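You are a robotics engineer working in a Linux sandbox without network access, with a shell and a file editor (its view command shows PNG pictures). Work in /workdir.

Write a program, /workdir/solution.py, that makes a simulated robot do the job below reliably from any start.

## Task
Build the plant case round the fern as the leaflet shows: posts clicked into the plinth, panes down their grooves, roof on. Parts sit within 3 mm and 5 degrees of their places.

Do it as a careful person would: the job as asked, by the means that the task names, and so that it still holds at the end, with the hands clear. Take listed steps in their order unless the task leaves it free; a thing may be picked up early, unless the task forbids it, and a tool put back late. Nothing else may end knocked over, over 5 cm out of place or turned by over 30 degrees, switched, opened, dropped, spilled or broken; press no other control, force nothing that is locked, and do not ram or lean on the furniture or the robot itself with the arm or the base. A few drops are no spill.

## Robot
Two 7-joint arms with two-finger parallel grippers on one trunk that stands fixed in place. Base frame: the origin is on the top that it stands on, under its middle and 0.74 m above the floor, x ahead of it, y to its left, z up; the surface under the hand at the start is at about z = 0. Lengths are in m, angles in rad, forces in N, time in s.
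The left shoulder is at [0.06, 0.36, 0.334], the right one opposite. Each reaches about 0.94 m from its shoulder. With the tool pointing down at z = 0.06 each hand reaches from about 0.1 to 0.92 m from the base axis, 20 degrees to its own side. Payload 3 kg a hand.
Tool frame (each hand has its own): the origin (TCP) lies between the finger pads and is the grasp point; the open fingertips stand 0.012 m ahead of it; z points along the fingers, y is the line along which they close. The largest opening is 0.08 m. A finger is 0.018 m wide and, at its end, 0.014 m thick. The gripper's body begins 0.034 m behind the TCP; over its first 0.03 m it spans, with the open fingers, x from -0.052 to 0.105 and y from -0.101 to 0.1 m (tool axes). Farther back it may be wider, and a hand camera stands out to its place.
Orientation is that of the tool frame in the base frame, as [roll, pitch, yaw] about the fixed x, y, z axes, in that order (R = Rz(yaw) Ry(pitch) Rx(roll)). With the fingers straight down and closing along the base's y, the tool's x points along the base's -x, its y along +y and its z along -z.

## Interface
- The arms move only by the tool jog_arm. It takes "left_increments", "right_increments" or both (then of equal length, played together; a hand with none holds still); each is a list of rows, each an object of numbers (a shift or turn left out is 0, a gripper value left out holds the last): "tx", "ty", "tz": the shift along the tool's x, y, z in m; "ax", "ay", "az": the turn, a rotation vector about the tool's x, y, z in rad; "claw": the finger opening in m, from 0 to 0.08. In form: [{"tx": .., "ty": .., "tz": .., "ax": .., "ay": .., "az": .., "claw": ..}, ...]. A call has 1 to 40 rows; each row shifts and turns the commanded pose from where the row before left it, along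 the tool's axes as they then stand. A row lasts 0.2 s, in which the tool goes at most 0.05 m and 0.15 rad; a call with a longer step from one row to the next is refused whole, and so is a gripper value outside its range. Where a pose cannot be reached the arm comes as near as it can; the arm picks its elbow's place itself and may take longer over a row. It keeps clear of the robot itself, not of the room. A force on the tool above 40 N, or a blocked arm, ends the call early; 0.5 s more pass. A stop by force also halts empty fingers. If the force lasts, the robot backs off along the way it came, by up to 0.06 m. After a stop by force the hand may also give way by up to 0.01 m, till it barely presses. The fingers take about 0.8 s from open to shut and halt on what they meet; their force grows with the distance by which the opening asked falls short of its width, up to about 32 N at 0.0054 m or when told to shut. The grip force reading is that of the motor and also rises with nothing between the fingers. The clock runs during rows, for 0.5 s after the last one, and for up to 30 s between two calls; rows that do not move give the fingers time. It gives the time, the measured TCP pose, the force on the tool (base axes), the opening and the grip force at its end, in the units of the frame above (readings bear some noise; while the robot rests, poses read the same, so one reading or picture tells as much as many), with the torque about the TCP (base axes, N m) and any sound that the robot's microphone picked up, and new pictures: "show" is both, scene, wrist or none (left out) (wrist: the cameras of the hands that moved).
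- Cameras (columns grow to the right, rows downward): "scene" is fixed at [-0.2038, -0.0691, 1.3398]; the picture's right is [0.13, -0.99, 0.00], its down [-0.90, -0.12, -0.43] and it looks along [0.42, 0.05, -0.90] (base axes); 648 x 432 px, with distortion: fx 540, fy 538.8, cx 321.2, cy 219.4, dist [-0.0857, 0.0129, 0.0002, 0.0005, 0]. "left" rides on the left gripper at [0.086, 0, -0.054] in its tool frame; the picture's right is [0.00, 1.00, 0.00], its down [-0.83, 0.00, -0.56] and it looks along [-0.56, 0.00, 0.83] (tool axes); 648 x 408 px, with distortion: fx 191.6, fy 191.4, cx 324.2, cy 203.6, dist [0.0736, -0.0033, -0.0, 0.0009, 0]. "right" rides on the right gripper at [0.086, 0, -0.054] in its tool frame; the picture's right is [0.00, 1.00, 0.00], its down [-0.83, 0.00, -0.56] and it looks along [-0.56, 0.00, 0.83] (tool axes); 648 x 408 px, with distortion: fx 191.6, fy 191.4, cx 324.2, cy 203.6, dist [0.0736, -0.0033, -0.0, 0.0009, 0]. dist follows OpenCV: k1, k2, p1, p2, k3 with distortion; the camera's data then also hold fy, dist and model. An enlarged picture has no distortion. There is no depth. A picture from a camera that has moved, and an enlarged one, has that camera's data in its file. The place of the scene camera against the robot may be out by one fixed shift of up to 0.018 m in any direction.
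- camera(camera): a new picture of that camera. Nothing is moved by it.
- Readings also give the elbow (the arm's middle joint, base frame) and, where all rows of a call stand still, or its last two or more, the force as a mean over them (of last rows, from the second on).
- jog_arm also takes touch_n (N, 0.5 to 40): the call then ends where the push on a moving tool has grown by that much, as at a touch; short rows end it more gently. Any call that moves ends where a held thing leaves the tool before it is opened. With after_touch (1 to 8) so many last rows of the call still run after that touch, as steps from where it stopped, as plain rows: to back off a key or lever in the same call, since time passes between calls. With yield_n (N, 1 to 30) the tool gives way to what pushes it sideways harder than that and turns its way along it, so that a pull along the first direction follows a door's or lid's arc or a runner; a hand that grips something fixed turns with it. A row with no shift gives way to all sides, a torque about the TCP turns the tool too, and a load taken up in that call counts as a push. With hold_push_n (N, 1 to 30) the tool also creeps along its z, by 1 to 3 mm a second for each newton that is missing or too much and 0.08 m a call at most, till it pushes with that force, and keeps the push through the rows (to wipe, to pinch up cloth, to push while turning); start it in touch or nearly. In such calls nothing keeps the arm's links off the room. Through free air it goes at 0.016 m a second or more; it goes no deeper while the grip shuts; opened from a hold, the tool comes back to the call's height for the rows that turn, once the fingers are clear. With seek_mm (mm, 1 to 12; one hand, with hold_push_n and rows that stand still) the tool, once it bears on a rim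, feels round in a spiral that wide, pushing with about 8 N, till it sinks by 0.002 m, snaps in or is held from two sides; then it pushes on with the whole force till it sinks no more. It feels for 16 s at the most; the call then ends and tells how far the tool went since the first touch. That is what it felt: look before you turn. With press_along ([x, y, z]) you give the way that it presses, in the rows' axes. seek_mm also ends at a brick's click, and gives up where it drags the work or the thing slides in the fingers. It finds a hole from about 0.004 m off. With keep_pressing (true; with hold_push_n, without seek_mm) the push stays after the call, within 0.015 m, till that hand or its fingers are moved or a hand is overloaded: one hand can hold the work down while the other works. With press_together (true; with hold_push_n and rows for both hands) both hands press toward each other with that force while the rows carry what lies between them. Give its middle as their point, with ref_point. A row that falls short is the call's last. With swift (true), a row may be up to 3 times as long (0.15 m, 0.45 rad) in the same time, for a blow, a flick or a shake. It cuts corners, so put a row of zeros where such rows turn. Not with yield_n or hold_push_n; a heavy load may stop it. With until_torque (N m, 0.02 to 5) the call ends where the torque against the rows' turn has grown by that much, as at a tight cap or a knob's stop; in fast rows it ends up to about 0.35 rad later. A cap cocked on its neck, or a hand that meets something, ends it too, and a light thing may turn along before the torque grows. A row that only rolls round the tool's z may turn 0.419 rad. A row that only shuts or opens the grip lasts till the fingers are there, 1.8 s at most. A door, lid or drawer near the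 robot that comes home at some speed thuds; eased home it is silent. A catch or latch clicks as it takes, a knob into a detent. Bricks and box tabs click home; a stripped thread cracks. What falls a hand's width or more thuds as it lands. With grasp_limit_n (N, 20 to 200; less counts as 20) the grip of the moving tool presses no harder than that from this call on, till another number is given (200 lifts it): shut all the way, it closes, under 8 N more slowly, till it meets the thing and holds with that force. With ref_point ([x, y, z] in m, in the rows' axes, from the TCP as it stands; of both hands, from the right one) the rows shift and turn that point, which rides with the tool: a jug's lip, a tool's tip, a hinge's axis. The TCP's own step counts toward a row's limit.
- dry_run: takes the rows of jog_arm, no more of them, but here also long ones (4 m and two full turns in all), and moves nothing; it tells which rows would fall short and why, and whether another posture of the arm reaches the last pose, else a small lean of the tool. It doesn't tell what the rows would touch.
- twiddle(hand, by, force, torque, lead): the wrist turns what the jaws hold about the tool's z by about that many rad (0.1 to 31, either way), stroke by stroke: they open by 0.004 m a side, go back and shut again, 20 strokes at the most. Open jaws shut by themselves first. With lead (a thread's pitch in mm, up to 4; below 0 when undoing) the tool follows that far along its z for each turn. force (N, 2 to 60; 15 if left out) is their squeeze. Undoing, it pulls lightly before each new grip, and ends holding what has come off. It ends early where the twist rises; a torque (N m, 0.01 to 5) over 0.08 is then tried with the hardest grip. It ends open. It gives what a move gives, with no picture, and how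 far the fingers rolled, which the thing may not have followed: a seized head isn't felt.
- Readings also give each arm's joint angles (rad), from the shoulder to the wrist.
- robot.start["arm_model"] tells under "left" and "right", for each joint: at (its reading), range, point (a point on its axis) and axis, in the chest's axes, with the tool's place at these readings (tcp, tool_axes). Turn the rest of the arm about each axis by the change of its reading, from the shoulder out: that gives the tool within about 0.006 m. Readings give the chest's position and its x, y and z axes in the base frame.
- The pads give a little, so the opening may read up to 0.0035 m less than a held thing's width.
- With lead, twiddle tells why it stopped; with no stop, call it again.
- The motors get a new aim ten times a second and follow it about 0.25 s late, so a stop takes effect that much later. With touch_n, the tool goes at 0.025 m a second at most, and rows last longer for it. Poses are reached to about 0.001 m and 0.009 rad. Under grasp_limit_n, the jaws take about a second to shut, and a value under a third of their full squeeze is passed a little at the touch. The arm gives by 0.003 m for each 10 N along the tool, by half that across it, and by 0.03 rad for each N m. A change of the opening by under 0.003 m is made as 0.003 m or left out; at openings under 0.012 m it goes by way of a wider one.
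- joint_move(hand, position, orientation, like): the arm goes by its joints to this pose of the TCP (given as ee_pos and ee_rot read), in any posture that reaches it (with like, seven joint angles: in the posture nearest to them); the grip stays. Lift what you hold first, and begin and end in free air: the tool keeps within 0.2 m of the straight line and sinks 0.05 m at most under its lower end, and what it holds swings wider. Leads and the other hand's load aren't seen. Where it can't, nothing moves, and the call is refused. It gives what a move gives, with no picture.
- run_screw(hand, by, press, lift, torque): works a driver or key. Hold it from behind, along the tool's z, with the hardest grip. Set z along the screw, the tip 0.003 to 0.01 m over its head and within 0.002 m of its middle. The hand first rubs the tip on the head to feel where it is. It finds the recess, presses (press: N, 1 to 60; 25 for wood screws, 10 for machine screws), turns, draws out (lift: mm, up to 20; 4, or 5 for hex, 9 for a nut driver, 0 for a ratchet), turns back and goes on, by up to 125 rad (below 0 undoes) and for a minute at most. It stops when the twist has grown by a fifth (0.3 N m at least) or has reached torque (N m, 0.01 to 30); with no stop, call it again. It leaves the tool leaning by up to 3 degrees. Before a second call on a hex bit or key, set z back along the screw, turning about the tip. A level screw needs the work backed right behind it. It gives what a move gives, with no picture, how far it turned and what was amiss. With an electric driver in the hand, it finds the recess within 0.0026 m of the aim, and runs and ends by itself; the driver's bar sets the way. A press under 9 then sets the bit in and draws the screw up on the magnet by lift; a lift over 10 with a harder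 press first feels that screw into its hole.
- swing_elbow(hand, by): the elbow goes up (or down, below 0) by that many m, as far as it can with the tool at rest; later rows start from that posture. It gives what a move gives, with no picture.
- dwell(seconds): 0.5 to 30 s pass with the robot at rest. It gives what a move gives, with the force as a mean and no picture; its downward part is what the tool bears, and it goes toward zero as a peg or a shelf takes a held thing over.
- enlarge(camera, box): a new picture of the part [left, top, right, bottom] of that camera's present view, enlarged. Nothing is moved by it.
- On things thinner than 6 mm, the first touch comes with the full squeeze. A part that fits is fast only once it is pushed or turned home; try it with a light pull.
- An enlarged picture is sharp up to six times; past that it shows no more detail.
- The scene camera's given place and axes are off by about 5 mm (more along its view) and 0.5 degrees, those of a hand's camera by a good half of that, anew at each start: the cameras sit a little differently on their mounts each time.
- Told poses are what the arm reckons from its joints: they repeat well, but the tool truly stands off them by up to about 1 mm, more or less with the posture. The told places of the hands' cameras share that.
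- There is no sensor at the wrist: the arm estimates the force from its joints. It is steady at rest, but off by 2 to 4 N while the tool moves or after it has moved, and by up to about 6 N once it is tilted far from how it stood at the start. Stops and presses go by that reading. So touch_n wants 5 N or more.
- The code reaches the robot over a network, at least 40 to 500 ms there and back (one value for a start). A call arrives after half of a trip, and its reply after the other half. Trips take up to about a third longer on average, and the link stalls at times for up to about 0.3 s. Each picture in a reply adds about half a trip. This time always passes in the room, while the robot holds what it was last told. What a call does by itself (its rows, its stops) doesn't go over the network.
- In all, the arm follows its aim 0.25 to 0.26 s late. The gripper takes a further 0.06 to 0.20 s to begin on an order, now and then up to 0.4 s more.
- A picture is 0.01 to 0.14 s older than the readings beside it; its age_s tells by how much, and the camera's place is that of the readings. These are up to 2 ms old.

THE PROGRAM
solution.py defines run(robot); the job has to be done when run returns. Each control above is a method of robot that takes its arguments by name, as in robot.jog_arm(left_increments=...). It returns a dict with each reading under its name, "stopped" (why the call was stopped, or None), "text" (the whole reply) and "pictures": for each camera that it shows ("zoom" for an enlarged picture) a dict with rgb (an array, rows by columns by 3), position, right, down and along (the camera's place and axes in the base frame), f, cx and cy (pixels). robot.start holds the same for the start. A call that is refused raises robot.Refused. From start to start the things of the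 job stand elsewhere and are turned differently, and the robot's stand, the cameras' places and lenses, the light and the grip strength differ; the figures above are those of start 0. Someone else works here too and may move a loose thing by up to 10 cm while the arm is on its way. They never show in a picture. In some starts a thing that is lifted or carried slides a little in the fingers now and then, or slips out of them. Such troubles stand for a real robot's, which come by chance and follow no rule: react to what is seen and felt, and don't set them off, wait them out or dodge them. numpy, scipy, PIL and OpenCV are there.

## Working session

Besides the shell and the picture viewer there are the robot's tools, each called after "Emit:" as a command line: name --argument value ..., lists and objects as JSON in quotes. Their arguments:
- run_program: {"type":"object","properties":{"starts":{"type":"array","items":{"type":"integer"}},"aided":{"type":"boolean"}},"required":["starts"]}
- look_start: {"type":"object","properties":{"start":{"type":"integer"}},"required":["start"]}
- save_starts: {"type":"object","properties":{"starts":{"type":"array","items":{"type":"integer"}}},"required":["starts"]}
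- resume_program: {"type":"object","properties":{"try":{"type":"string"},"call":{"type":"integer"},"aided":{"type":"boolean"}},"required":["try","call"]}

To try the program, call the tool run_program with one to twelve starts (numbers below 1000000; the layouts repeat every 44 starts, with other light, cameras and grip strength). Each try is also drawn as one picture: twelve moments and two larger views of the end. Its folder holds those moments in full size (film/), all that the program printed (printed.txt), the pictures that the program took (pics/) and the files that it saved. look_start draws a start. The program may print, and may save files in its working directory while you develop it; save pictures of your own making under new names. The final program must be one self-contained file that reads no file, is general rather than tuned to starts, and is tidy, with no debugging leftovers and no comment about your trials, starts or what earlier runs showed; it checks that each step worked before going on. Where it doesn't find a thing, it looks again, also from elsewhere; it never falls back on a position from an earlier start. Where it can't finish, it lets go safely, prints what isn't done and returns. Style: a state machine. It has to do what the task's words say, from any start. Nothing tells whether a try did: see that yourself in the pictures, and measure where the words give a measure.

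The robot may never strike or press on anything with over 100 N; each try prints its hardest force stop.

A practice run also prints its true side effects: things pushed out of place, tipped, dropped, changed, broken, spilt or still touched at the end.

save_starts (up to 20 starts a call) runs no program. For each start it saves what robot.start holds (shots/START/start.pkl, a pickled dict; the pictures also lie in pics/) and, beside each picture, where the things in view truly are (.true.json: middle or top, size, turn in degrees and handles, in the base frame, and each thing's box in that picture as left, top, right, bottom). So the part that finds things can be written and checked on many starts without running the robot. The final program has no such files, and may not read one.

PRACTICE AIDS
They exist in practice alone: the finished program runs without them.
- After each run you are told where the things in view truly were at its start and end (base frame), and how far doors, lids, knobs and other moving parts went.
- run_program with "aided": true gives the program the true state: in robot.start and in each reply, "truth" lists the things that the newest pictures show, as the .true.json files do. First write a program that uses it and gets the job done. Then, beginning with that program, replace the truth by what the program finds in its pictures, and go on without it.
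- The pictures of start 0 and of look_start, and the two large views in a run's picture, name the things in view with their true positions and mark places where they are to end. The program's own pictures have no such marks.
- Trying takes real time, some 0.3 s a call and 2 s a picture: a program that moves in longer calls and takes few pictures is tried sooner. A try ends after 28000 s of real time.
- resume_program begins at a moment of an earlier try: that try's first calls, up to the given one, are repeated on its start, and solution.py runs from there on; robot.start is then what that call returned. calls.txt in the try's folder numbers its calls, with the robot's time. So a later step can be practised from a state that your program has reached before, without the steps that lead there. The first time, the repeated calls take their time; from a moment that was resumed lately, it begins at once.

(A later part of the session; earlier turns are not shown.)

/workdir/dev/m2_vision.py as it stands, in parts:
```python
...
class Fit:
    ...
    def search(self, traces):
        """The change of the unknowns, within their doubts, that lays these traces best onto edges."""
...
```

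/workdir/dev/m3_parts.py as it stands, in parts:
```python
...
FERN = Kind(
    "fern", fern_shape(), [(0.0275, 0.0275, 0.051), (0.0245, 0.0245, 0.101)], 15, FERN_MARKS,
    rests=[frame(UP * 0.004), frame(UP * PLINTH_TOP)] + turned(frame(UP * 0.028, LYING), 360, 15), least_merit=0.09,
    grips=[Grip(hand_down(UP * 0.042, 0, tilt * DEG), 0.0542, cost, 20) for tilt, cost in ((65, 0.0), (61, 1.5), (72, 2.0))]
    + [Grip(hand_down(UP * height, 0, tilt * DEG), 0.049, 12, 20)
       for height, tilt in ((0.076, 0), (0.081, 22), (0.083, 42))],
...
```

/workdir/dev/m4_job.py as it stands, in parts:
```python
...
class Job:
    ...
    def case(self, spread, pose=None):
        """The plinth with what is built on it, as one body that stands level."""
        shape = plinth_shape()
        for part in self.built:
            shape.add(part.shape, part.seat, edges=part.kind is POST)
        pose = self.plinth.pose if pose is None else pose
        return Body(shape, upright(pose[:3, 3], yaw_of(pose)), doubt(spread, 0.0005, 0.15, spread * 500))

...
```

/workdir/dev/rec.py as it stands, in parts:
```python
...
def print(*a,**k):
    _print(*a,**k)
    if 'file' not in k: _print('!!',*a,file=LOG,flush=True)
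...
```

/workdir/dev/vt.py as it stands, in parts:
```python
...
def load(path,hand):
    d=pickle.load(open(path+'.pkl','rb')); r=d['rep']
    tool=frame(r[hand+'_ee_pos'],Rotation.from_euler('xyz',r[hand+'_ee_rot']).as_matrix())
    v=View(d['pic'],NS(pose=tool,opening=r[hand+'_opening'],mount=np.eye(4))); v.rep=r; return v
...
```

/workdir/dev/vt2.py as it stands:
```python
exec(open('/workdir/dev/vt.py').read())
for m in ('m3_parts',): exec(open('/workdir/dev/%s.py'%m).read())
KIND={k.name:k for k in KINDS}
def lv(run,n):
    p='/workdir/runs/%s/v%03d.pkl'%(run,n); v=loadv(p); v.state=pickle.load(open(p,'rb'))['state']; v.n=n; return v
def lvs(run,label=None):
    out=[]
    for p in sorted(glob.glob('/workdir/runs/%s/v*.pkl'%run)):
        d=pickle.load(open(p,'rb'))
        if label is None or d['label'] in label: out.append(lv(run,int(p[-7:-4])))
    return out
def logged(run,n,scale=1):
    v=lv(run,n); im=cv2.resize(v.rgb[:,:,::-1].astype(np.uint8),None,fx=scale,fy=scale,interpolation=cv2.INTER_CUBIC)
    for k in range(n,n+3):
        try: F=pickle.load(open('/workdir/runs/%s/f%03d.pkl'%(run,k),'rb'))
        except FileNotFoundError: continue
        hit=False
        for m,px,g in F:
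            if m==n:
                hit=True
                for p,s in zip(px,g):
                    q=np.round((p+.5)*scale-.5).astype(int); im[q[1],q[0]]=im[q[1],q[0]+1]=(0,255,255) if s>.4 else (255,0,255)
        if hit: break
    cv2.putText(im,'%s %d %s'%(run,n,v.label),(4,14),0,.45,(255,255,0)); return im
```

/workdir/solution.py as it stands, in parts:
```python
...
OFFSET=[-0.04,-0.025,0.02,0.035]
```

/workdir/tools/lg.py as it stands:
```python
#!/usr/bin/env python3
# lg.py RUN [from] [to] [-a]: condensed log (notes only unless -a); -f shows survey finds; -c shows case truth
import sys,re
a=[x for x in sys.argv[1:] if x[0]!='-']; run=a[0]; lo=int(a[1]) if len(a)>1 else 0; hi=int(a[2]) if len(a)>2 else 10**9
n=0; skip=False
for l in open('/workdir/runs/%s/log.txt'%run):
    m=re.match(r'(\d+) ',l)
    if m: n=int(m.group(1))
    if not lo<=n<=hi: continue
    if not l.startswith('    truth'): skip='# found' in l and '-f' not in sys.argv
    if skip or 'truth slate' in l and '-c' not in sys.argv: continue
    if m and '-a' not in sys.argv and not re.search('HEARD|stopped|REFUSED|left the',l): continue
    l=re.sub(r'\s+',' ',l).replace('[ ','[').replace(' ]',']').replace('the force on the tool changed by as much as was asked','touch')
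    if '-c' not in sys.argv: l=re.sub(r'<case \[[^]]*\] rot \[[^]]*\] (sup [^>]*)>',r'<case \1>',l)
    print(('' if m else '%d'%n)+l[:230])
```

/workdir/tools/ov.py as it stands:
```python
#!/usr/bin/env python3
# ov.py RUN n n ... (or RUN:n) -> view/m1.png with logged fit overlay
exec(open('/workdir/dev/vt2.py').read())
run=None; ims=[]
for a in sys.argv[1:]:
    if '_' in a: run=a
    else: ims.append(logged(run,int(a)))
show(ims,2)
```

```bash
cd /workdir && for s in 19 22 31 32; do echo == $s; grep -E "^[0-9]+ regrip|# regrip|!! (test|the|take|regrip)|truth (long|short)" runs/034_start$s/log.txt | awk '/test offset/{print;next} /regrip/{print; p=1; next} /truth/{if(p)print; p=0; next} {print}' | cut -c1-175 | grep -v "regrip joi\|enlarge\|camera" | head -$([ $s = 19 ] && echo 32 || echo 0); done
```

```text
== 19
!! test offset -0.04
!! the long pane has shifted in the fingers
174 regrip jog right t 299.4 [0.3684, -0.058, 0.3899] [3.142, -0.005, -2.787] F [0.2, 1.0, -2.2] o 0.0041 {'touch_n': 10, 'e': '0.3 -0.3 0.3'}  
176 regrip jog right t 305.8 [0.2403, 0.0299, 0.1138] [3.141, -0.004, -3.138] F [0.4, 2.5, 0.2] o 0.0041 {'touch_n': 8, 'e': '0.3 -0.1 0.8'}  
177 regrip jog right t 306.9 [0.24, 0.03, 0.1134] [3.141, -0.004, -3.138] F [-0.3, 1.2, -0.1] o 0.013 {'e': '-0.0 0.0 0.4'}  
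178 regrip jog right t 307.9 [0.2399, 0.0301, 0.1222] [3.14, -0.004, -3.138] F [0.8, 0.8, -2.8] o 0.013 {'e': '-0.1 0.1 0.2'}  
  # regrip <long pane [228.   30.8   0.3] rot [-0.07 -0.03  0.61] sup 0.60/0>
    truth long pane [0.298, 0.031, 0.066] yaw 0.0 tilt 2 mine-true [-70.   -0.1  -0.2] yaw 0.6 tilt 0.1
180 regrip jog right t 311.1 [0.2083, 0.0305, 0.1227] [3.141, -0.002, -3.138] F [1.2, -0.2, -2.7] o 0.013 {'e': '0.3 0.5 0.7'}  
  # regrip <long pane [248.   32.9   1. ] rot [-0.1   0.33  3.52] sup 0.15/0>
    truth long pane [0.283, 0.078, 0.025] yaw 0.0 tilt 72 mine-true [-34.6 -45.   41.5] yaw 3.5 tilt 0.3
182 regrip jog right t 313.2 [0.2287, 0.0301, 0.1226] [3.141, -0.004, -3.138] F [-0.5, 0.8, -1.1] o 0.013 {'e': '0.7 0.1 0.6'}  
  # regrip <long pane [248.1  28.9  -0. ] rot [ 0.05 -0.    3.92] sup 0.08/0>
    truth long pane [0.279, 0.066, 0.02] yaw 4.0 tilt 75 mine-true [-30.9 -37.2  45.5] yaw 3.9 tilt 0.0
!! take: the fingers did not close on the long pane
!! test offset 0.02
!! the long pane has shifted in the fingers
221 regrip jog right t 378.8 [0.3677, -0.0568, 0.3891] [3.141, 0.002, -2.78] F [-1.8, 0.7, -1.7] o 0.0041 {'touch_n': 10, 'e': '-0.1 -0.5 0.1'}  
223 regrip jog right t 385.4 [0.2401, 0.03, 0.1203] [-3.14, -0.002, 3.141] F [-0.9, 0.7, -0.8] o 0.0041 {'touch_n': 8, 'e': '0.1 0.0 7.3'} stopped in row 17 (right hand): the 
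224 regrip jog right t 386.6 [0.2403, 0.0303, 0.12] [-3.138, -0.004, 3.141] F [-1.6, -0.5, 0.7] o 0.0041 {'touch_n': 14, 'e': '0.3 0.3 7.0'} stopped in row 2 (right hand): the
225 regrip jog right t 388.1 [0.2409, 0.0308, 0.1201] [-3.141, -0.005, -3.14] F [-0.2, -1.4, 3.4] o 0.0041 {'touch_n': 20, 'e': '0.9 0.8 7.1'} stopped in row 2 (right hand): t
!! regrip: the long pane does not stand on its edge
    truth long pane [0.368, -0.055, 0.267] yaw 20.0 tilt 0 mine-true [18.2  5.7  0.1] yaw 21.6 tilt 0.1
!! the long pane has shifted in the fingers
241 regrip jog right t 425.7 [0.3675, -0.0557, 0.3892] [-3.138, 0.002, -2.775] F [-1.5, -1.5, -1.0] o 0.0041 {'touch_n': 10, 'e': '-0.3 -0.1 0.2'}  
243 regrip jog right t 432.3 [0.2407, 0.0298, 0.1197] [-3.14, -0.002, -3.14] F [-0.4, 1.3, 2.0] o 0.0041 {'touch_n': 8, 'e': '0.7 -0.2 6.7'} stopped in row 17 (right hand): th
244 regrip jog right t 433.6 [0.2405, 0.0302, 0.1194] [-3.135, -0.004, -3.14] F [-1.8, 1.0, 0.7] o 0.0041 {'touch_n': 14, 'e': '0.5 0.2 6.4'} stopped in row 2 (right hand): th
245 regrip jog right t 434.6 [0.2404, 0.0312, 0.1194] [-3.138, -0.002, -3.14] F [-2.4, -2.6, 17.8] o 0.0041 {'touch_n': 20, 'e': '0.4 1.2 6.4'}  
!! regrip: the long pane does not stand on its edge
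    truth long pane [0.367, -0.055, 0.267] yaw 21.0 tilt 1 mine-true [18.5  6.3  1.1] yaw 21.9 tilt 0.2
!! the long pane has shifted in the fingers
261 regrip jog right t 474.6 [0.3683, -0.0557, 0.3896] [-3.14, -0.002, -2.78] F [-0.8, 2.3, -2.6] o 0.0041 {'touch_n': 10, 'e': '0.8 -0.7 0.6'}  
== 22
== 31
== 32
```

```bash
cd /workdir && for s in 22 31 32; do echo == $s; grep -E "# regrip|!! (test|take|regrip)|truth (long|short)|^[0-9]+ regrip jog.*touch_n': (8|14|20)" runs/034_start$s/log.txt | awk '/# regrip/{printf "%s", $0; p=1; next} /truth/{if(p)print " ::",$0; p=0; next} {print}' | sed 's/rot \[.*\] sup/sup/; s/truth [a-z]* pane//; s/\[-*3.1[0-9]*, [^]]*\]//; s/stopped in.*/STOP/' | cut -c1-170; done; python3 tools/ov.py 034_start19 179 034_start22 $(grep -B1 "# regrip" runs/034_start22/log.txt | grep -o "^[0-9]*" | sed -n '1p;4p;7p' | tr '\n' ' ')
```

```text
== 22
!! take: the post did not come up
!! test offset 0.02
210 regrip jog right t 453.3 [0.4201, -0.4503, 0.1141]  F [-0.3, -0.6, -1.8] o 0.0038 {'touch_n': 8, 'e': '0.1 -0.3 1.1'}  
  # regrip <long pane [ 392.  -451.6   -0.3] sup 0.79/0> ::      [0.419, -0.451, 0.066] yaw -180.0 tilt 1 mine-true [-27.   -0.6  -0.8] yaw 0.1 tilt 0.0
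  # regrip <long pane [ 418.6 -449.6    0. ] sup 0.58/0> ::      [0.419, -0.45, 0.066] yaw -180.0 tilt 0 mine-true [-0.4  0.2 -0.5] yaw 0.1 tilt 0.2
  # regrip <long pane [ 418.9 -449.4   -0.3] sup 0.63/0> ::      [0.419, -0.45, 0.066] yaw -180.0 tilt 0 mine-true [-0.1  0.5 -0.8] yaw 0.1 tilt 0.1
296 regrip jog right t 598.1 [0.1701, 0.1003, 0.1597]  F [-1.9, -1.9, -1.8] o 0.0038 {'touch_n': 8, 'e': '0.1 0.3 46.7'} STOP
297 regrip jog right t 599.7 [0.1704, 0.1007, 0.1597]  F [-2.0, -2.4, -0.9] o 0.0038 {'touch_n': 14, 'e': '0.4 0.7 46.7'} STOP
298 regrip jog right t 601.4 [0.1701, 0.1003, 0.1594]  F [-1.5, -1.5, -1.5] o 0.0038 {'touch_n': 20, 'e': '0.1 0.3 46.4'} STOP
!! regrip: the long pane does not stand on its edge
317 regrip jog right t 653.3 [0.1702, 0.1008, 0.1592]  F [-0.3, -0.3, 1.0] o 0.0038 {'touch_n': 8, 'e': '0.2 0.8 46.2'} STOP
318 regrip jog right t 654.8 [0.1707, 0.1006, 0.1591]  F [-1.1, 0.0, 0.8] o 0.0038 {'touch_n': 14, 'e': '0.7 0.6 46.1'} STOP
319 regrip jog right t 656.5 [0.1702, 0.101, 0.1587]  F [-1.4, -0.1, 0.8] o 0.0038 {'touch_n': 20, 'e': '0.2 1.0 45.7'} STOP
!! regrip: the long pane does not stand on its edge
338 regrip jog right t 706.8 [0.1704, 0.1008, 0.1583]  F [-0.4, -2.7, 0.8] o 0.0038 {'touch_n': 8, 'e': '0.4 0.8 45.3'} STOP
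339 regrip jog right t 708.4 [0.1703, 0.1006, 0.1581]  F [-1.3, -1.1, -1.0] o 0.0038 {'touch_n': 14, 'e': '0.3 0.6 45.1'} STOP
340 regrip jog right t 710.1 [0.1703, 0.1012, 0.1578]  F [-1.5, -0.9, -1.4] o 0.0038 {'touch_n': 20, 'e': '0.3 1.2 44.8'} STOP
!! regrip: the long pane does not stand on its edge
359 regrip jog right t 763.3 [0.4205, -0.45, 0.1657]  F [-1.5, -2.8, -1.2] o 0.0 {'touch_n': 8, 'e': '0.5 0.0 52.7'} STOP
360 regrip jog right t 766.5 [0.4205, -0.4498, 0.113]  F [-2.6, -0.1, 0.0] o 0.0 {'touch_n': 14, 'e': '0.5 0.2 0.0'}  
  # regrip <long pane [ 383.7 -446.4   -0. ] sup 0.21/0> ::      [0.528, -0.403, 0.011] yaw 114.0 tilt 94 mine-true [-144.3  -43.4   54.5] yaw -0.3 tilt 0.1
  # regrip <long pane [ 397.2 -444.7   -0.3] sup 0.11/0> ::      [0.528, -0.403, 0.011] yaw 114.0 tilt 94 mine-true [-130.9  -41.7   54.2] yaw -5.9 tilt 0.1
  # regrip <long pane [ 396.  -446.1    0. ] sup 0.07/0> ::      [0.528, -0.403, 0.011] yaw 114.0 tilt 94 mine-true [-132.   -43.1   54.5] yaw -8.1 tilt 0.0
!! take: the fingers did not close on the long pane
!! test offset -0.04
434 regrip jog left t 932.4 [0.2202, -0.0897, 0.1352]  F [-0.5, 0.8, 0.6] o 0.0038 {'touch_n': 8, 'e': '0.2 0.3 22.2'} STOP
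435 regrip jog left t 934.4 [0.2201, -0.0908, 0.1146]  F [0.0, 0.5, 6.7] o 0.0038 {'touch_n': 14, 'e': '0.1 -0.8 1.6'}  
  # regrip <long pane [167.7 -89.2  -0.1] sup 0.55/0> ::      [0.16, -0.088, 0.066] yaw 180.0 tilt 1 mine-true [ 7.8  0.2 -0.6] yaw 179.0 tilt 1.3
  # regrip <long pane [160.  -86.9  -0.2] sup 0.41/0> ::      [0.16, -0.088, 0.066] yaw 180.0 tilt 1 mine-true [-0.   1.1 -0.7] yaw 179.4 tilt 0.0
  # regrip <long pane [159.8 -87.2  -0.2] sup 0.42/0> ::      [0.16, -0.088, 0.066] yaw 180.0 tilt 1 mine-true [-0.2  0.9 -0.7] yaw 179.5 tilt 0.1
== 31
!! take: the post did not come up
!! test offset 0.02
250 regrip jog right t 439.9 [0.4296, -0.3899, 0.1224]  F [1.3, -0.5, 0.7] o 0.004 {'touch_n': 8, 'e': '-0.4 0.1 0.4'}  
  # regrip <long pane [ 450.  -388.3    8.9] sup 0.88/0> ::      [0.436, -0.39, 0.075] yaw 0.0 tilt 0 mine-true [14.   1.8 -0.6] yaw -180.0 tilt 0.0
  # regrip <long pane [ 435.7 -388.7    8.9] sup 0.60/0> ::      [0.436, -0.39, 0.075] yaw 0.0 tilt 0 mine-true [-0.3  1.3 -0.6] yaw -180.0 tilt 0.1
  # regrip <long pane [ 435.8 -389.     8.9] sup 0.57/0> ::      [0.436, -0.39, 0.075] yaw 0.0 tilt 0 mine-true [-0.2  1.2 -0.6] yaw -180.0 tilt 0.2
!! test offset 0.035
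301 regrip jog right t 522.9 [0.1705, 0.1006, 0.1146]  F [-0.3, -2.3, 1.3] o 0.004 {'touch_n': 8, 'e': '0.5 0.6 1.6'}  
  # regrip <long pane [166.5  80.   -0.2] sup 0.85/0> ::      [0.168, 0.083, 0.066] yaw -90.0 tilt 2 mine-true [-1.5 -2.9 -0.7] yaw 90.0 tilt 0.0
  # regrip <long pane [169.2  83.9   0.1] sup 0.60/0> ::      [0.17, 0.083, 0.066] yaw -90.0 tilt 0 mine-true [-0.7  1.  -0.4] yaw 90.0 tilt 0.1
  # regrip <long pane [169.3  83.9  -0.1] sup 0.58/0> ::      [0.17, 0.083, 0.066] yaw -90.0 tilt 0 mine-true [-0.4  1.  -0.6] yaw 89.9 tilt 0.3
!! test offset 0.035
376 regrip jog left t 641.0 [0.17, -0.1502, 0.1134]  F [0.9, 0.3, 1.9] o 0.004 {'touch_n': 8, 'e': '0.0 -0.2 0.4'}  
  # regrip <short pane [ 167.3 -119.8    0.4] sup 0.74/0> ::      [0.169, -0.119, 0.066] yaw -89.0 tilt 1 mine-true [-1.8 -0.6 -0.1] yaw -89.4 tilt 0.2
  # regrip <short pane [ 169.4 -119.1    0.1] sup 0.62/0> ::      [0.17, -0.119, 0.066] yaw -89.0 tilt 0 mine-true [-0.8 -0.2 -0.4] yaw -89.4 tilt 0.2
  # regrip <short pane [ 169.6 -119.3   -0.1] sup 0.52/0> ::      [0.17, -0.119, 0.066] yaw -89.0 tilt 0 mine-true [-0.3 -0.5 -0.6] yaw -89.3 tilt 0.1
!! test offset -0.04
428 regrip jog left t 723.5 [0.1699, -0.1497, 0.1137]  F [0.0, 1.7, 0.6] o 0.004 {'touch_n': 8, 'e': '-0.1 0.3 0.7'}  
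  # regrip <short pane [ 170.4 -189.3   -0. ] sup 0.65/0> ::      [0.171, -0.189, 0.066] yaw -90.0 tilt 0 mine-true [-0.1 -0.4 -0.5] yaw -89.9 tilt 0.5
  # regrip <short pane [ 169.9 -188.5    0.1] sup 0.52/0> ::      [0.171, -0.189, 0.066] yaw -90.0 tilt 0 mine-true [-0.9  0.3 -0.4] yaw -90.0 tilt 0.2
  # regrip <short pane [ 170.2 -189.2   -0.2] sup 0.54/0> ::      [0.171, -0.189, 0.066] yaw -90.0 tilt 0 mine-true [-0.7 -0.3 -0.7] yaw -90.0 tilt 0.1
== 32
!! test offset -0.04
181 regrip jog right t 305.3 [0.3905, -0.4494, 0.114]  F [-0.6, -0.2, 0.1] o 0.004 {'touch_n': 8, 'e': '0.5 0.6 1.0'}  
  # regrip <long pane [ 369.9 -451.3   -0.2] sup 0.47/0> ::      [0.445, -0.451, 0.066] yaw 180.0 tilt 2 mine-true [-75.1  -0.6  -0.7] yaw -1.8 tilt 0.3
  # regrip <long pane [ 344.  -452.5    0.2] sup 0.29/0> ::      [0.444, -0.514, 0.004] yaw 179.0 tilt 89 mine-true [-100.    61.4   61.7] yaw -2.6 tilt 0.1
  # regrip <long pane [ 344.2 -453.4    0.2] sup 0.22/0> ::      [0.444, -0.514, 0.003] yaw 179.0 tilt 89 mine-true [-99.7  60.8  62.7] yaw -1.7 tilt 0.2
!! take: the fingers did not close on the long pane
!! test offset 0.02
233 regrip jog left t 398.6 [0.396, 0.1042, 0.1132]  F [0.4, -1.1, -0.3] o 0.004 {'touch_n': 8, 'e': '0.1 0.1 0.2'}  
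  # regrip <long pane [382.7 119.5  -0.2] sup 0.64/0> ::      [0.393, 0.108, 0.066] yaw -45.0 tilt 1 mine-true [-10.3  11.5  -0.7] yaw -45.3 tilt 0.0
  # regrip <long pane [392.6 106.7  -0.2] sup 0.64/0> ::      [0.393, 0.107, 0.066] yaw -45.0 tilt 0 mine-true [-0.4 -0.3 -0.7] yaw -45.3 tilt 0.1
  # regrip <long pane [392.5 107.1  -0.2] sup 0.57/0> ::      [0.393, 0.107, 0.066] yaw -45.0 tilt 0 mine-true [-0.5 -0.  -0.7] yaw -45.3 tilt 0.2
```

```bash
cd /workdir && python3 tools/lg.py 034_start22 217 296 | cut -c1-190 | head -70; grep -n "check <case.*fern" -A1 runs/034_start22/log.txt | cut -c1-200; cat > /tmp/a.py <<'E'
import pickle,glob
prev=None
for p in sorted(glob.glob('/workdir/runs/034_start22/v*.pkl')):
    d=pickle.load(open(p,'rb'))
    x=[(t['centre'],t['tilt']) for t in d['rep'].get('truth',[]) if 'fern' in t['name']]
    if x and x!=prev: print(p[-7:-4],d['label'],x); prev=x
E
python3 /tmp/a.py
```

```text
217 # regrip <long pane [418.9 -449.4 -0.3] rot [0.06 0.01 0.09] sup 0.63/0> 
217 truth long pane [0.419, -0.45, 0.066] yaw -180.0 tilt 0 mine-true [-0.1 0.5 -0.8] yaw 0.1 tilt 0.1 
223 # both <case sup 0.44/46> <long pane held [-16.2 0.8 107.9] rot [-179.59 -1.86 -179.68] sup 0.52/14> 
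223 truth long pane [0.471, 0.002, 0.247] yaw -109.0 tilt 30 mine-true [-1.7 -5.3 19.6] yaw 70.5 tilt 1.9 
227 # both <case sup 0.52/106> <long pane held [-6.7 1.1 110.9] rot [-179.45 -5.56 -179.99] sup 0.57/29> 
227 truth long pane [0.475, 0.014, 0.218] yaw -109.0 tilt 29 mine-true [-3.9 -10.5 16.1] yaw 71.3 tilt 4.0 
231 # both <case sup 0.51/111> <long pane held [-3.1 1.1 111.8] rot [-179.46 -6.9 179.84] sup 0.61/28> 
231 truth long pane [0.478, 0.019, 0.223] yaw -109.0 tilt 24 mine-true [-5.8 -13. 13.7] yaw 70.9 tilt 1.0 
235 # both <case sup 0.52/110> <long pane held [-2.8 1.4 111.8] rot [-179.33 -6.85 179.89] sup 0.60/28> 
235 truth long pane [0.478, 0.021, 0.224] yaw -109.0 tilt 24 mine-true [-5.4 -14.1 14.3] yaw 71.5 tilt 0.7 
237 # hover <long pane held [-2.8 1.4 111.8] rot [-179.33 -6.85 179.89] sup 0.60/28> [-0.0722 0.0396 0.2709] 
237 truth long pane [0.475, 0.012, 0.213] yaw -110.0 tilt 23 mine-true [-5.8 -13.7 14.3] yaw 70.7 tilt 0.9 
238 enter jog right t 499.0 [0.4637, -0.0184, 0.2687] [-3.13, 0.128, -1.908] F [0.4, -1.6, 0.3] o 0.0038 {'touch_n': 6, 'e': '0.3 -0.5 11.1'} stopped in row 4 (right hand): touch 
238 # entered -0.0006 
239 # in mouth <long pane held [-19.6 -1.2 106.9] rot [179.48 -0.53 178.22] sup 0.60/28> 
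239 truth long pane [0.475, 0.011, 0.21] yaw -110.0 tilt 23 mine-true [-1.9 -5.8 20.2] yaw 72.5 tilt 6.9 
245 # both <case sup 0.50/107> <long pane held [-15.8 1.4 108.2] rot [-179.38 -2.04 -179.87] sup 0.55/27> 
245 truth long pane [0.473, 0.012, 0.217] yaw -110.0 tilt 30 mine-true [-1.9 -5. 20.] yaw 69.5 tilt 1.8 
249 # both <case sup 0.50/109> <long pane held [-10. -1. 110.] rot [179.51 -4.23 -179.31] sup 0.59/28> 
249 truth long pane [0.476, 0.013, 0.218] yaw -109.0 tilt 29 mine-true [-3. -8.1 17.8] yaw 70.3 tilt 2.5 
253 # both <case sup 0.52/111> <long pane held [-2. 1.4 110.9] rot [-179.36 -6.8 -180.] sup 0.64/29> 
253 truth long pane [0.475, 0.018, 0.221] yaw -108.0 tilt 27 mine-true [-4.6 -14.1 15.2] yaw 71.6 tilt 2.8 
257 # both <case sup 0.52/112> <long pane held [-0.7 -0.4 111.9] rot [179.71 -7.49 -179.21] sup 0.60/28> 
257 truth long pane [0.478, 0.021, 0.223] yaw -109.0 tilt 25 mine-true [-4.6 -13.8 14.7] yaw 70.4 tilt 1.5 
262 # hover <long pane held [-0.7 -0.4 111.9] rot [179.71 -7.49 -179.21] sup 0.60/28> [0.2968 -0.3101 0.0749] 
262 truth long pane [0.474, 0.013, 0.213] yaw -108.0 tilt 24 mine-true [-4. -14.5 13.9] yaw 71.0 tilt 0.5 
263 enter jog right t 535.0 [0.4651, -0.0162, 0.2712] [3.136, 0.133, -1.89] F [-3.4, -3.7, -0.9] o 0.0038 {'touch_n': 6, 'e': '0.1 -0.2 13.3'} stopped in row 5 (right hand): touch 
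263 # entered -0.0031 
264 # in mouth <long pane held [-0. 0.9 112.] rot [-179.56 -7.28 179.99] sup 0.60/28> 
264 truth long pane [0.474, 0.012, 0.211] yaw -108.0 tilt 24 mine-true [-5. -14.2 14.6] yaw 71.8 tilt 0.8 
267 line_up jog right t 543.6 [0.4674, -0.008, 0.2858] [-3.141, 0.122, -1.897] F [-0.8, -3.2, -0.1] o 0.0038 {'touch_n': 12, 'e': '-0.5 -2.2 0.4'} stopped in row 1 (right hand): touch 
273 # both <case sup 0.51/112> <long pane held [0.8 -0.7 112.6] rot [179.54 -8.13 -179.39] sup 0.61/28> 
273 truth long pane [0.478, 0.022, 0.223] yaw -109.0 tilt 26 mine-true [-4.5 -14.3 14.3] yaw 70.7 tilt 1.3 
277 # both <case sup 0.52/112> <long pane held [1.3 0.8 112.2] rot [-179.65 -8.28 179.78] sup 0.60/28> 
277 truth long pane [0.478, 0.021, 0.224] yaw -108.0 tilt 25 mine-true [-5.9 -13.4 13.6] yaw 71.8 tilt 0.6 
282 # hover <long pane held [1.3 0.8 112.2] rot [-179.65 -8.28 179.78] sup 0.60/28> [0.0165 -0.0926 -1.0954] 
282 truth long pane [0.475, 0.014, 0.212] yaw -109.0 tilt 24 mine-true [-5.1 -14.6 14.] yaw 71.3 tilt 1.0 
283 enter jog right t 569.6 [0.4648, -0.0168, 0.2629] [-3.138, 0.159, -1.899] F [-0.3, -2.8, -1.8] o 0.0038 {'touch_n': 6, 'e': '0.1 -0.4 3.1'} stopped in row 7 (right hand): touch 
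283 # entered 0.0057 
284 # in mouth <long pane held [1.7 0.2 112.7] rot [-179.9 -8.49 -179.77] sup 0.60/28> 
284 truth long pane [0.475, 0.012, 0.204] yaw -109.0 tilt 24 mine-true [-5.1 -14.2 12.9] yaw 70.9 tilt 0.6 
285 lower jog right t 572.5 [0.4652, -0.0177, 0.2601] [-3.138, 0.157, -1.899] F [-2.8, -5.7, 2.3] o 0.0038 {'touch_n': 12, 'e': '0.5 -1.3 120.9'} stopped in row 3 (right hand): touch 
286 lower jog right t 574.1 [0.4649, -0.0184, 0.2559] [-3.137, 0.152, -1.899] F [-3.5, -10.0, 4.7] o 0.0038 {'touch_n': 12, 'e': '0.2 -2.0 116.7'} stopped in row 4 (right hand): touch 
287 lower jog right t 575.8 [0.4652, -0.0188, 0.2532] [-3.138, 0.15, -1.899] F [-5.3, -10.7, 4.7] o 0.0038 {'touch_n': 12, 'e': '0.5 -2.4 113.9'} stopped in row 3 (right hand): touch 
288 lower jog right t 577.4 [0.4653, -0.0186, 0.2528] [-3.138, 0.15, -1.899] F [-2.9, -8.2, 4.2] o 0.0038 {'touch_n': 12, 'e': '0.6 -2.2 113.5'} stopped in row 3 (right hand): touch 
289 lower jog right t 579.2 [0.4652, -0.0186, 0.2523] [-3.138, 0.148, -1.899] F [-4.3, -8.4, 2.2] o 0.0038 {'touch_n': 7, 'e': '0.5 -2.2 13.5'} stopped in row 4 (right hand): touch 
290 lower jog right t 581.0 [0.4649, -0.0183, 0.2534] [-3.136, 0.155, -1.901] F [-4.2, -7.9, 2.4] o 0.0038 {'touch_n': 7, 'e': '0.2 -1.9 15.1'} stopped in row 3 (right hand): touch 
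290 # lowered 0.1192 
292!! the long pane has shifted in the fingers 
296 regrip jog right t 598.1 [0.1701, 0.1003, 0.1597] [3.141, 0.0, -1.572] F [-1.9, -1.9, -1.8] o 0.0038 {'touch_n': 8, 'e': '0.1 0.3 46.7'} stopped in row 10 (right hand): touch 
156:  # check <case [413.3  19.5  -0.6] rot [-0.06 -0.09 70.73] sup 0.61/43> <fern [414.   21.6  23.3] rot [-0.79  0.68 70.64] sup 0.46/60> [ 2.3 -0.   1.9] rot [-0.73  0.77  0.  ]
157-    truth slate plinth [0.413, 0.018, 0.015] yaw 71.0 tilt 0 mine-true [ 0.2  1.5 -0.6] yaw 70.7 tilt 0.1
005 survey [([0.073, -0.192, 0.051], 0)]
045 carry_over [([0.414, 0.017, 0.079], 7)]
056 check [([0.413, 0.021, 0.077], 17)]
```

```bash
cd /workdir
python3 tools/lg.py 034_start22 38 57 -a | cut -c1-200; python3 tools/ov.py 034_start22 45 56 230 231
```

```text
38 sight jog right t 94.0 [0.1209, -0.1641, 0.0673] [-3.14, -1.131, -2.62] F [-3.2, -1.6, 0.5] o 0.0739 {'touch_n': 10, 'e': '0.4 -0.4 0.4'} 
39 take jog right t 97.4 [0.0735, -0.1909, 0.0417] [-3.14, -1.131, -2.62] F [-2.1, -2.8, 1.5] o 0.0739 {'touch_n': 8, 'e': '0.1 0.0 0.2'} 
40 take jog right t 99.6 [0.0738, -0.1909, 0.0417] [-3.138, -1.131, -2.62] F [-2.2, -3.0, 2.0] o 0.0538 {'e': '0.4 0.0 0.2'} 
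41 take jog right t 101.4 [0.0734, -0.191, 0.0923] [3.141, -1.132, -2.618] F [-1.7, -1.2, -0.2] o 0.0499 {'e': '-0.0 -0.1 0.8'} 
42 carry_over joi right t 104.6 [0.3143, -0.1632, 0.2468] [-3.117, -0.771, -2.885] F [-0.8, -3.3, -2.1] o 0.047 {'e': '0.3 -0.1 0.9'} 
43 carry_over joi right t 106.6 [0.3819, -0.2866, 0.5234] [3.14, -0.39, -3.142] F [-0.6, -0.8, -2.7] o 0.047 {'e': '-0.0 0.0 0.6'} 
44 carry_over joi right t 110.1 [0.4132, 0.0199, 0.119] [-3.124, -1.14, -1.913] F [-4.8, -1.6, 17.4] o 0.0474 {'e': '-0.3 2.7 5.3'} 
45 carry_over enlarge {'camera': 'right', 'box': [105, 137, 535, 408]} 
45 # both <case sup 0.14/4> <fern held [-38.1 -0. 17.8] rot [-180. 65. -180.] sup 0.03/4> 
45 truth potted button fern [0.414, 0.017, 0.079] yaw -109.0 tilt 7 mine-true [-0.8 3. 48.5] yaw 71.3 tilt 0.5 
46 line_up jog right t 112.2 [0.4131, 0.0204, 0.1139] [-3.138, -1.135, -1.904] F [-6.1, -0.5, 23.2] o 0.0477 {'touch_n': 12, 'e': '-0.6 3.4 8.6'} 
47 back_out jog right t 115.1 [0.4135, 0.0193, 0.1141] [3.119, -1.127, -1.881] F [-3.8, -0.6, 3.0] o 0.0477 {'touch_n': 6, 'e': '0.4 -1.1 -7.8'} 
48 back_out jog right t 117.7 [0.4143, 0.0178, 0.1207] [-3.138, -1.14, -1.91] F [-1.4, -2.7, -1.9] o 0.0477 {'touch_n': 8, 'e': '1.2 -2.6 -1.2'} 
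49 back_out jog right t 120.5 [0.4139, 0.0181, 0.1252] [-3.138, -1.138, -1.91] F [-1.2, -2.6, -0.6] o 0.0477 {'touch_n': 6, 'e': '0.8 -2.3 -0.7'} 
50 line_up jog right t 122.4 [0.414, 0.0165, 0.1145] [-3.138, -1.14, -1.91] F [-3.0, -1.3, 1.2] o 0.0477 {'touch_n': 12, 'e': '0.6 -0.7 9.2'} stopped in row 2 (right hand): touch 
51 back_out jog right t 125.1 [0.4136, 0.0163, 0.1225] [-3.138, -1.138, -1.91] F [-0.8, -1.8, -1.6] o 0.0477 {'touch_n': 6, 'e': '0.3 -2.3 0.3'} 
52 back_out jog right t 127.8 [0.4139, 0.0162, 0.1268] [-3.138, -1.138, -1.91] F [-1.7, -2.2, -0.7] o 0.0477 {'touch_n': 6, 'e': '0.6 -2.4 0.6'} 
53 line_up jog right t 129.8 [0.4141, 0.0168, 0.1147] [-3.14, -1.138, -1.91] F [-2.7, -1.2, 0.2] o 0.0477 {'touch_n': 12, 'e': '0.7 -0.4 9.4'} stopped in row 2 (right hand): touch 
54 release jog right t 131.2 [0.4146, 0.0155, 0.1144] [-3.138, -1.138, -1.91] F [-2.5, -1.9, -0.4] o 0.0736 {'e': '1.3 -2.3 -0.2'} 
55 release jog right t 133.0 [0.4314, 0.0679, 0.14] [-3.128, -1.14, -1.911] F [-2.7, -1.6, -1.9] o 0.0736 {'e': '0.5 -1.4 0.0'} 
56 check enlarge {'camera': 'right', 'box': [164, 167, 484, 368]} 
57 check enlarge {'camera': 'right', 'box': [232, 167, 415, 281]} 
57 # check <case sup 0.61/43> <fern [414. 21.6 23.3] rot [-0.79 0.68 70.64] sup 0.46/60> [2.3 -0. 1.9] rot [-0.73 0.77 0.] 
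57 truth potted button fern [0.413, 0.021, 0.077] yaw -112.0 tilt 17 mine-true [0.5 1.4 -3.2] yaw 70.6 tilt 1.0 
57 # plan post right 1.2020 [0. 0. 122.] rot [180. -20. 180.] 
```

View /workdir/view/m1.png

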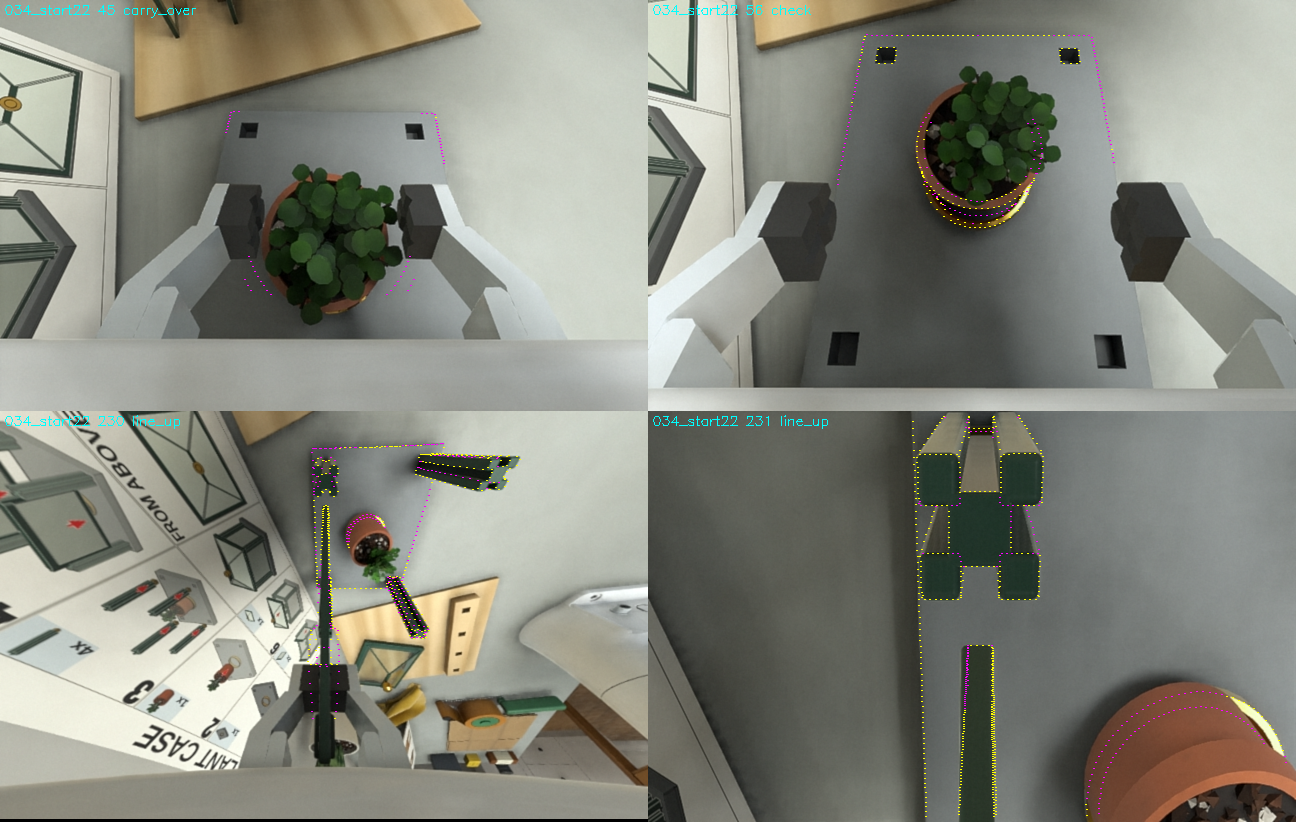

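```bash
cd /workdir && python3 tools/ov.py 034_start19 179 034_start32 184 034_start31 431 253; cat > tools/chk.py <<'E'
#!/usr/bin/env python3
# chk.py GLOB : stats of check results and lowered heights
import sys,glob,re,numpy as np,collections
D=collections.defaultdict(list)
for run in sorted(glob.glob('/workdir/runs/'+sys.argv[1])):
    try: L=open(run+'/log.txt').read().split('\n')
    except: continue
    low=np.nan
    for i,l in enumerate(L):
        m=re.search(r'# lowered (\S+)',l)
        if m: low=float(m.group(1))*1000
        m=re.search(r'# check <case.*?> <([a-z ]+) \[.*sup ([\d.]+)/(\d+)> \[(.*?)\] rot \[(.*?)\]',l)
        if m:
            f=lambda s:np.array(s.split(),float)
            D[m.group(1)].append((float(m.group(2)),np.linalg.norm(f(m.group(4))),f(m.group(4))[2],np.linalg.norm(f(m.group(5))),low,run[14:])); low=np.nan
for k in sorted(D):
    print(k,len(D[k]))
    for c,n in enumerate(('sup','dist','dz','ang','lowered')):
        v=sorted((x for x in D[k] if x[c]==x[c]),key=lambda x:x[c])
        if v: print('  ',n,np.percentile([x[c] for x in v],[0,3,50,97,100]).round(2),[(round(float(x[c]),2),x[5]) for x in (v[:2] if n=='sup' else v[-2:])])
E
python3 tools/chk.py '0[23][2-9]_*'
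```

```text
fern 55
   sup [0.46 0.57 0.68 0.76 0.79] [(0.46, '034_start22'), (0.55, '025_start9')]
   dist [0.24 0.38 1.08 2.31 2.98] [(2.84, '025_start41'), (2.98, '034_start22')]
   dz [-0.4  -0.3   0.1   0.54  1.9 ] [(0.6, '032_start17'), (1.9, '034_start22')]
   ang [0.01 0.05 0.24 2.19 2.92] [(2.3, '028_start29'), (2.92, '025_start7')]
   lowered [-1.2  -0.74  0.2   1.68  2.1 ] [(1.8, '025_start14'), (2.1, '024_start2')]
long pane 66
   sup [0.44 0.44 0.58 0.67 0.68] [(0.44, '022_start37'), (0.44, '022_start37')]
   dist [0.17 0.33 0.83 1.28 1.75] [(1.35, '024_start6'), (1.75, '032_start40')]
   dz [0.  0.1 0.5 0.8 0.9] [(0.8, '034_start31'), (0.9, '032_start30')]
   ang [0.06 0.06 0.33 0.7  0.82] [(0.71, '025_start7'), (0.82, '032_start36')]
   lowered [-2.6 -1.8 -0.5  1.1  2.1] [(1.2, '024_start3'), (2.1, '034_start31')]
post 157
   sup [0.45 0.49 0.6  0.68 0.75] [(0.45, '025_start9'), (0.47, '025_start11')]
   dist [0.1  0.22 0.63 2.09 6.17] [(5.68, '029_start25'), (6.17, '029_start29')]
   dz [-1.6  -1.13  0.    1.4   3.2 ] [(2.0, '029_start21'), (3.2, '029_start25')]
   ang [0.08 0.1  0.29 0.64 0.98] [(0.7, '029_start19'), (0.98, '032_start38')]
   lowered [-2.9  -1.36  1.1   5.61  5.9 ] [(5.6, '024_start3'), (5.9, '024_start20')]
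roof 31
   sup [0.5  0.55 0.62 0.68 0.69] [(0.5, '025_start11'), (0.55, '025_start24')]
   dist [0.7  0.73 1.12 1.5  1.58] [(1.49, '025_start9'), (1.58, '025_start14')]
   dz [-1.4  -1.22 -0.7  -0.29 -0.2 ] [(-0.3, '025_start7'), (-0.2, '032_start17')]
   ang [0.04 0.09 0.24 0.87 0.92] [(0.86, '032_start34'), (0.92, '025_start10')]
   lowered [-1.6  -1.51 -0.8  -0.6  -0.6 ] [(-0.6, '025_start8'), (-0.6, '034_start31')]
short pane 63
   sup [0.36 0.38 0.51 0.62 0.62] [(0.36, '025_start11'), (0.36, '025_start11')]
   dist [0.44 0.54 0.93 1.57 1.73] [(1.61, '032_start17'), (1.73, '025_start13')]
   dz [0.1  0.19 0.7  1.01 1.1 ] [(1.1, '024_start4'), (1.1, '025_start4')]
   ang [0.06 0.08 0.24 0.49 0.81] [(0.51, '025_start10'), (0.81, '025_start7')]
   lowered [-1.3  -0.93  0.2   1.4   1.9 ] [(1.4, '032_start36'), (1.9, '025_start13')]
```

View /workdir/view/m1.png

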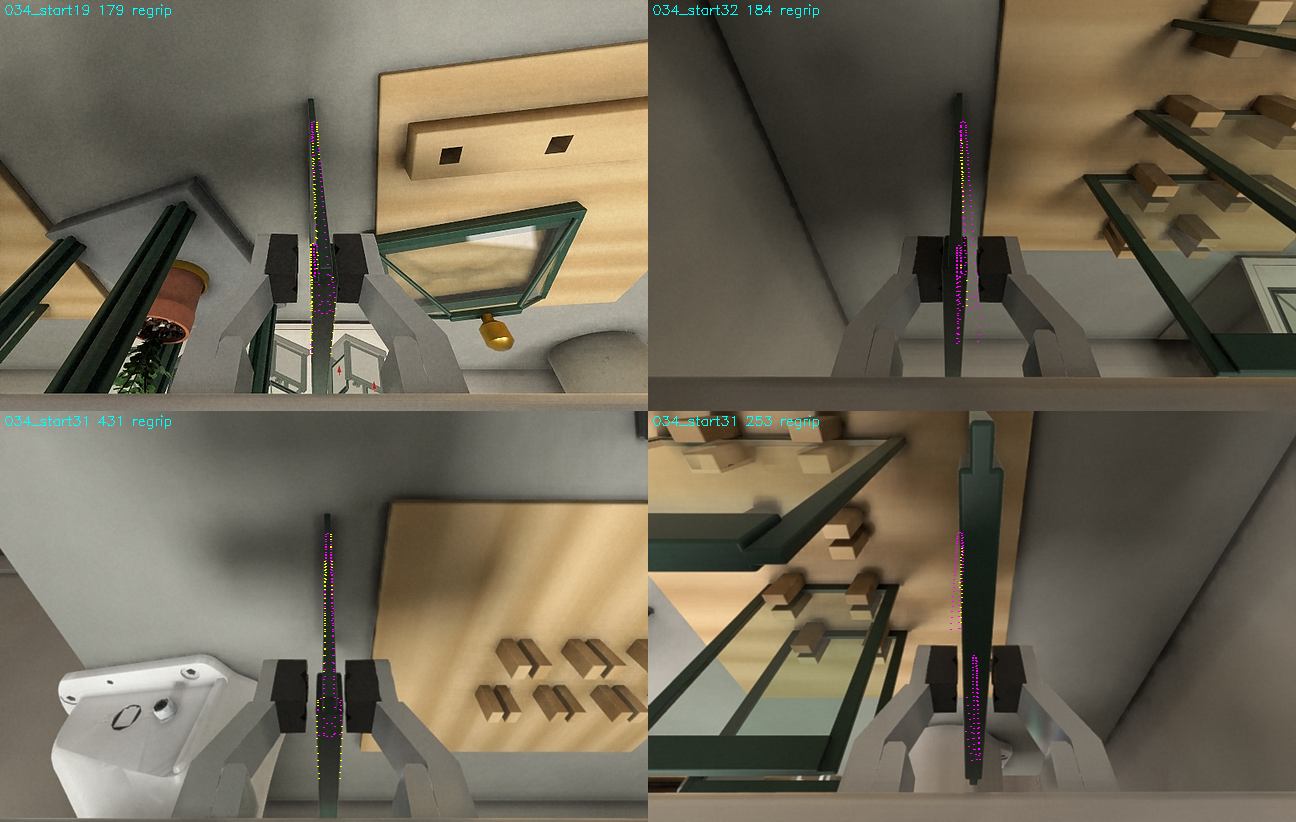

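```bash
cd /workdir && cat dev/vt2.py; grep -A2 "check <case.*<fern" runs/025_start{41,7}/log.txt runs/028_start29/log.txt | grep -v plinth | cut -c1-220
```

```text
exec(open('/workdir/dev/vt.py').read())
for m in ('m3_parts',): exec(open('/workdir/dev/%s.py'%m).read())
KIND={k.name:k for k in KINDS}
def lv(run,n):
    p='/workdir/runs/%s/v%03d.pkl'%(run,n); v=loadv(p); v.state=pickle.load(open(p,'rb'))['state']; v.n=n; return v
def lvs(run,label=None):
    out=[]
    for p in sorted(glob.glob('/workdir/runs/%s/v*.pkl'%run)):
        d=pickle.load(open(p,'rb'))
        if label is None or d['label'] in label: out.append(lv(run,int(p[-7:-4])))
    return out
def logged(run,n,scale=1):
    v=lv(run,n); im=cv2.resize(v.rgb[:,:,::-1].astype(np.uint8),None,fx=scale,fy=scale,interpolation=cv2.INTER_CUBIC)
    for k in range(n,n+3):
        try: F=pickle.load(open('/workdir/runs/%s/f%03d.pkl'%(run,k),'rb'))
        except FileNotFoundError: continue
        hit=False
        for m,px,g in F:
            if m==n:
                hit=True
                for p,s in zip(px,g):
                    q=np.round((p+.5)*scale-.5).astype(int); im[q[1],q[0]]=im[q[1],q[0]+1]=(0,255,255) if s>.4 else (255,0,255)
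        if hit: break
    cv2.putText(im,'%s %d %s'%(run,n,v.label),(4,14),0,.45,(255,255,0)); return im
runs/025_start41/log.txt:  # check <case [382.8 -48.3  -0.2] rot [  0.03  -0.01 162.7 ] sup 0.63/54> <fern [380.  -48.7  21.9] rot [ -1.35   1.42 -32.06] sup 0.65/52> [-2.2 -1.8  0.1] rot [-1.32  1.43  0.  ]
runs/025_start41/log.txt-    truth potted button fern [0.382, -0.048, 0.073] yaw 126.0 tilt 0 mine-true [-0.3 -0.4 -0.6] yaw -32.1 tilt 2.0
--
runs/025_start7/log.txt:  # check <case [388.4 -82.    0.5] rot [  0.    -0.02 163.59] sup 0.64/48> <fern [388.  -80.2  22.3] rot [ 1.41 -2.56 58.27] sup 0.67/53> [ 1.3  1.3 -0.3] rot [ 1.38 -2.57 -0.  ]
runs/025_start7/log.txt-    truth potted button fern [0.388, -0.082, 0.073] yaw 25.0 tilt 0 mine-true [-0.2 -0.8 -0.3] yaw 58.3 tilt 2.9
--
runs/025_start7/log.txt:  # check <case [388.8 -80.3  -0.6] rot [ -0.05   0.02 163.47] sup 0.57/48> <fern [389.  -81.4  21.5] rot [ 0.04 -0.04 73.52] sup 0.66/60> [-1.  -0.5  0.2] rot [0.07 0.01 0.  ]
runs/025_start7/log.txt-    truth potted button fern [0.389, -0.083, 0.073] yaw 10.0 tilt 0 mine-true [-0.   1.5 -1. ] yaw 73.5 tilt 0.1
--
runs/028_start29/log.txt:  # check <case [418.1  92.8   0.1] rot [  0.02   0.13 177.86] sup 0.64/48> <fern [417.6  94.7  22.2] rot [ 0.88 -2.09 72.58] sup 0.66/54> [1.6 1.  0.1] rot [ 1.01 -2.07  0.  ]
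runs/028_start29/log.txt-    truth potted button fern [0.418, 0.093, 0.073] yaw -106.0 tilt 0 mine-true [-0.3 -0.3 -0.4] yaw 72.6 tilt 2.3
```

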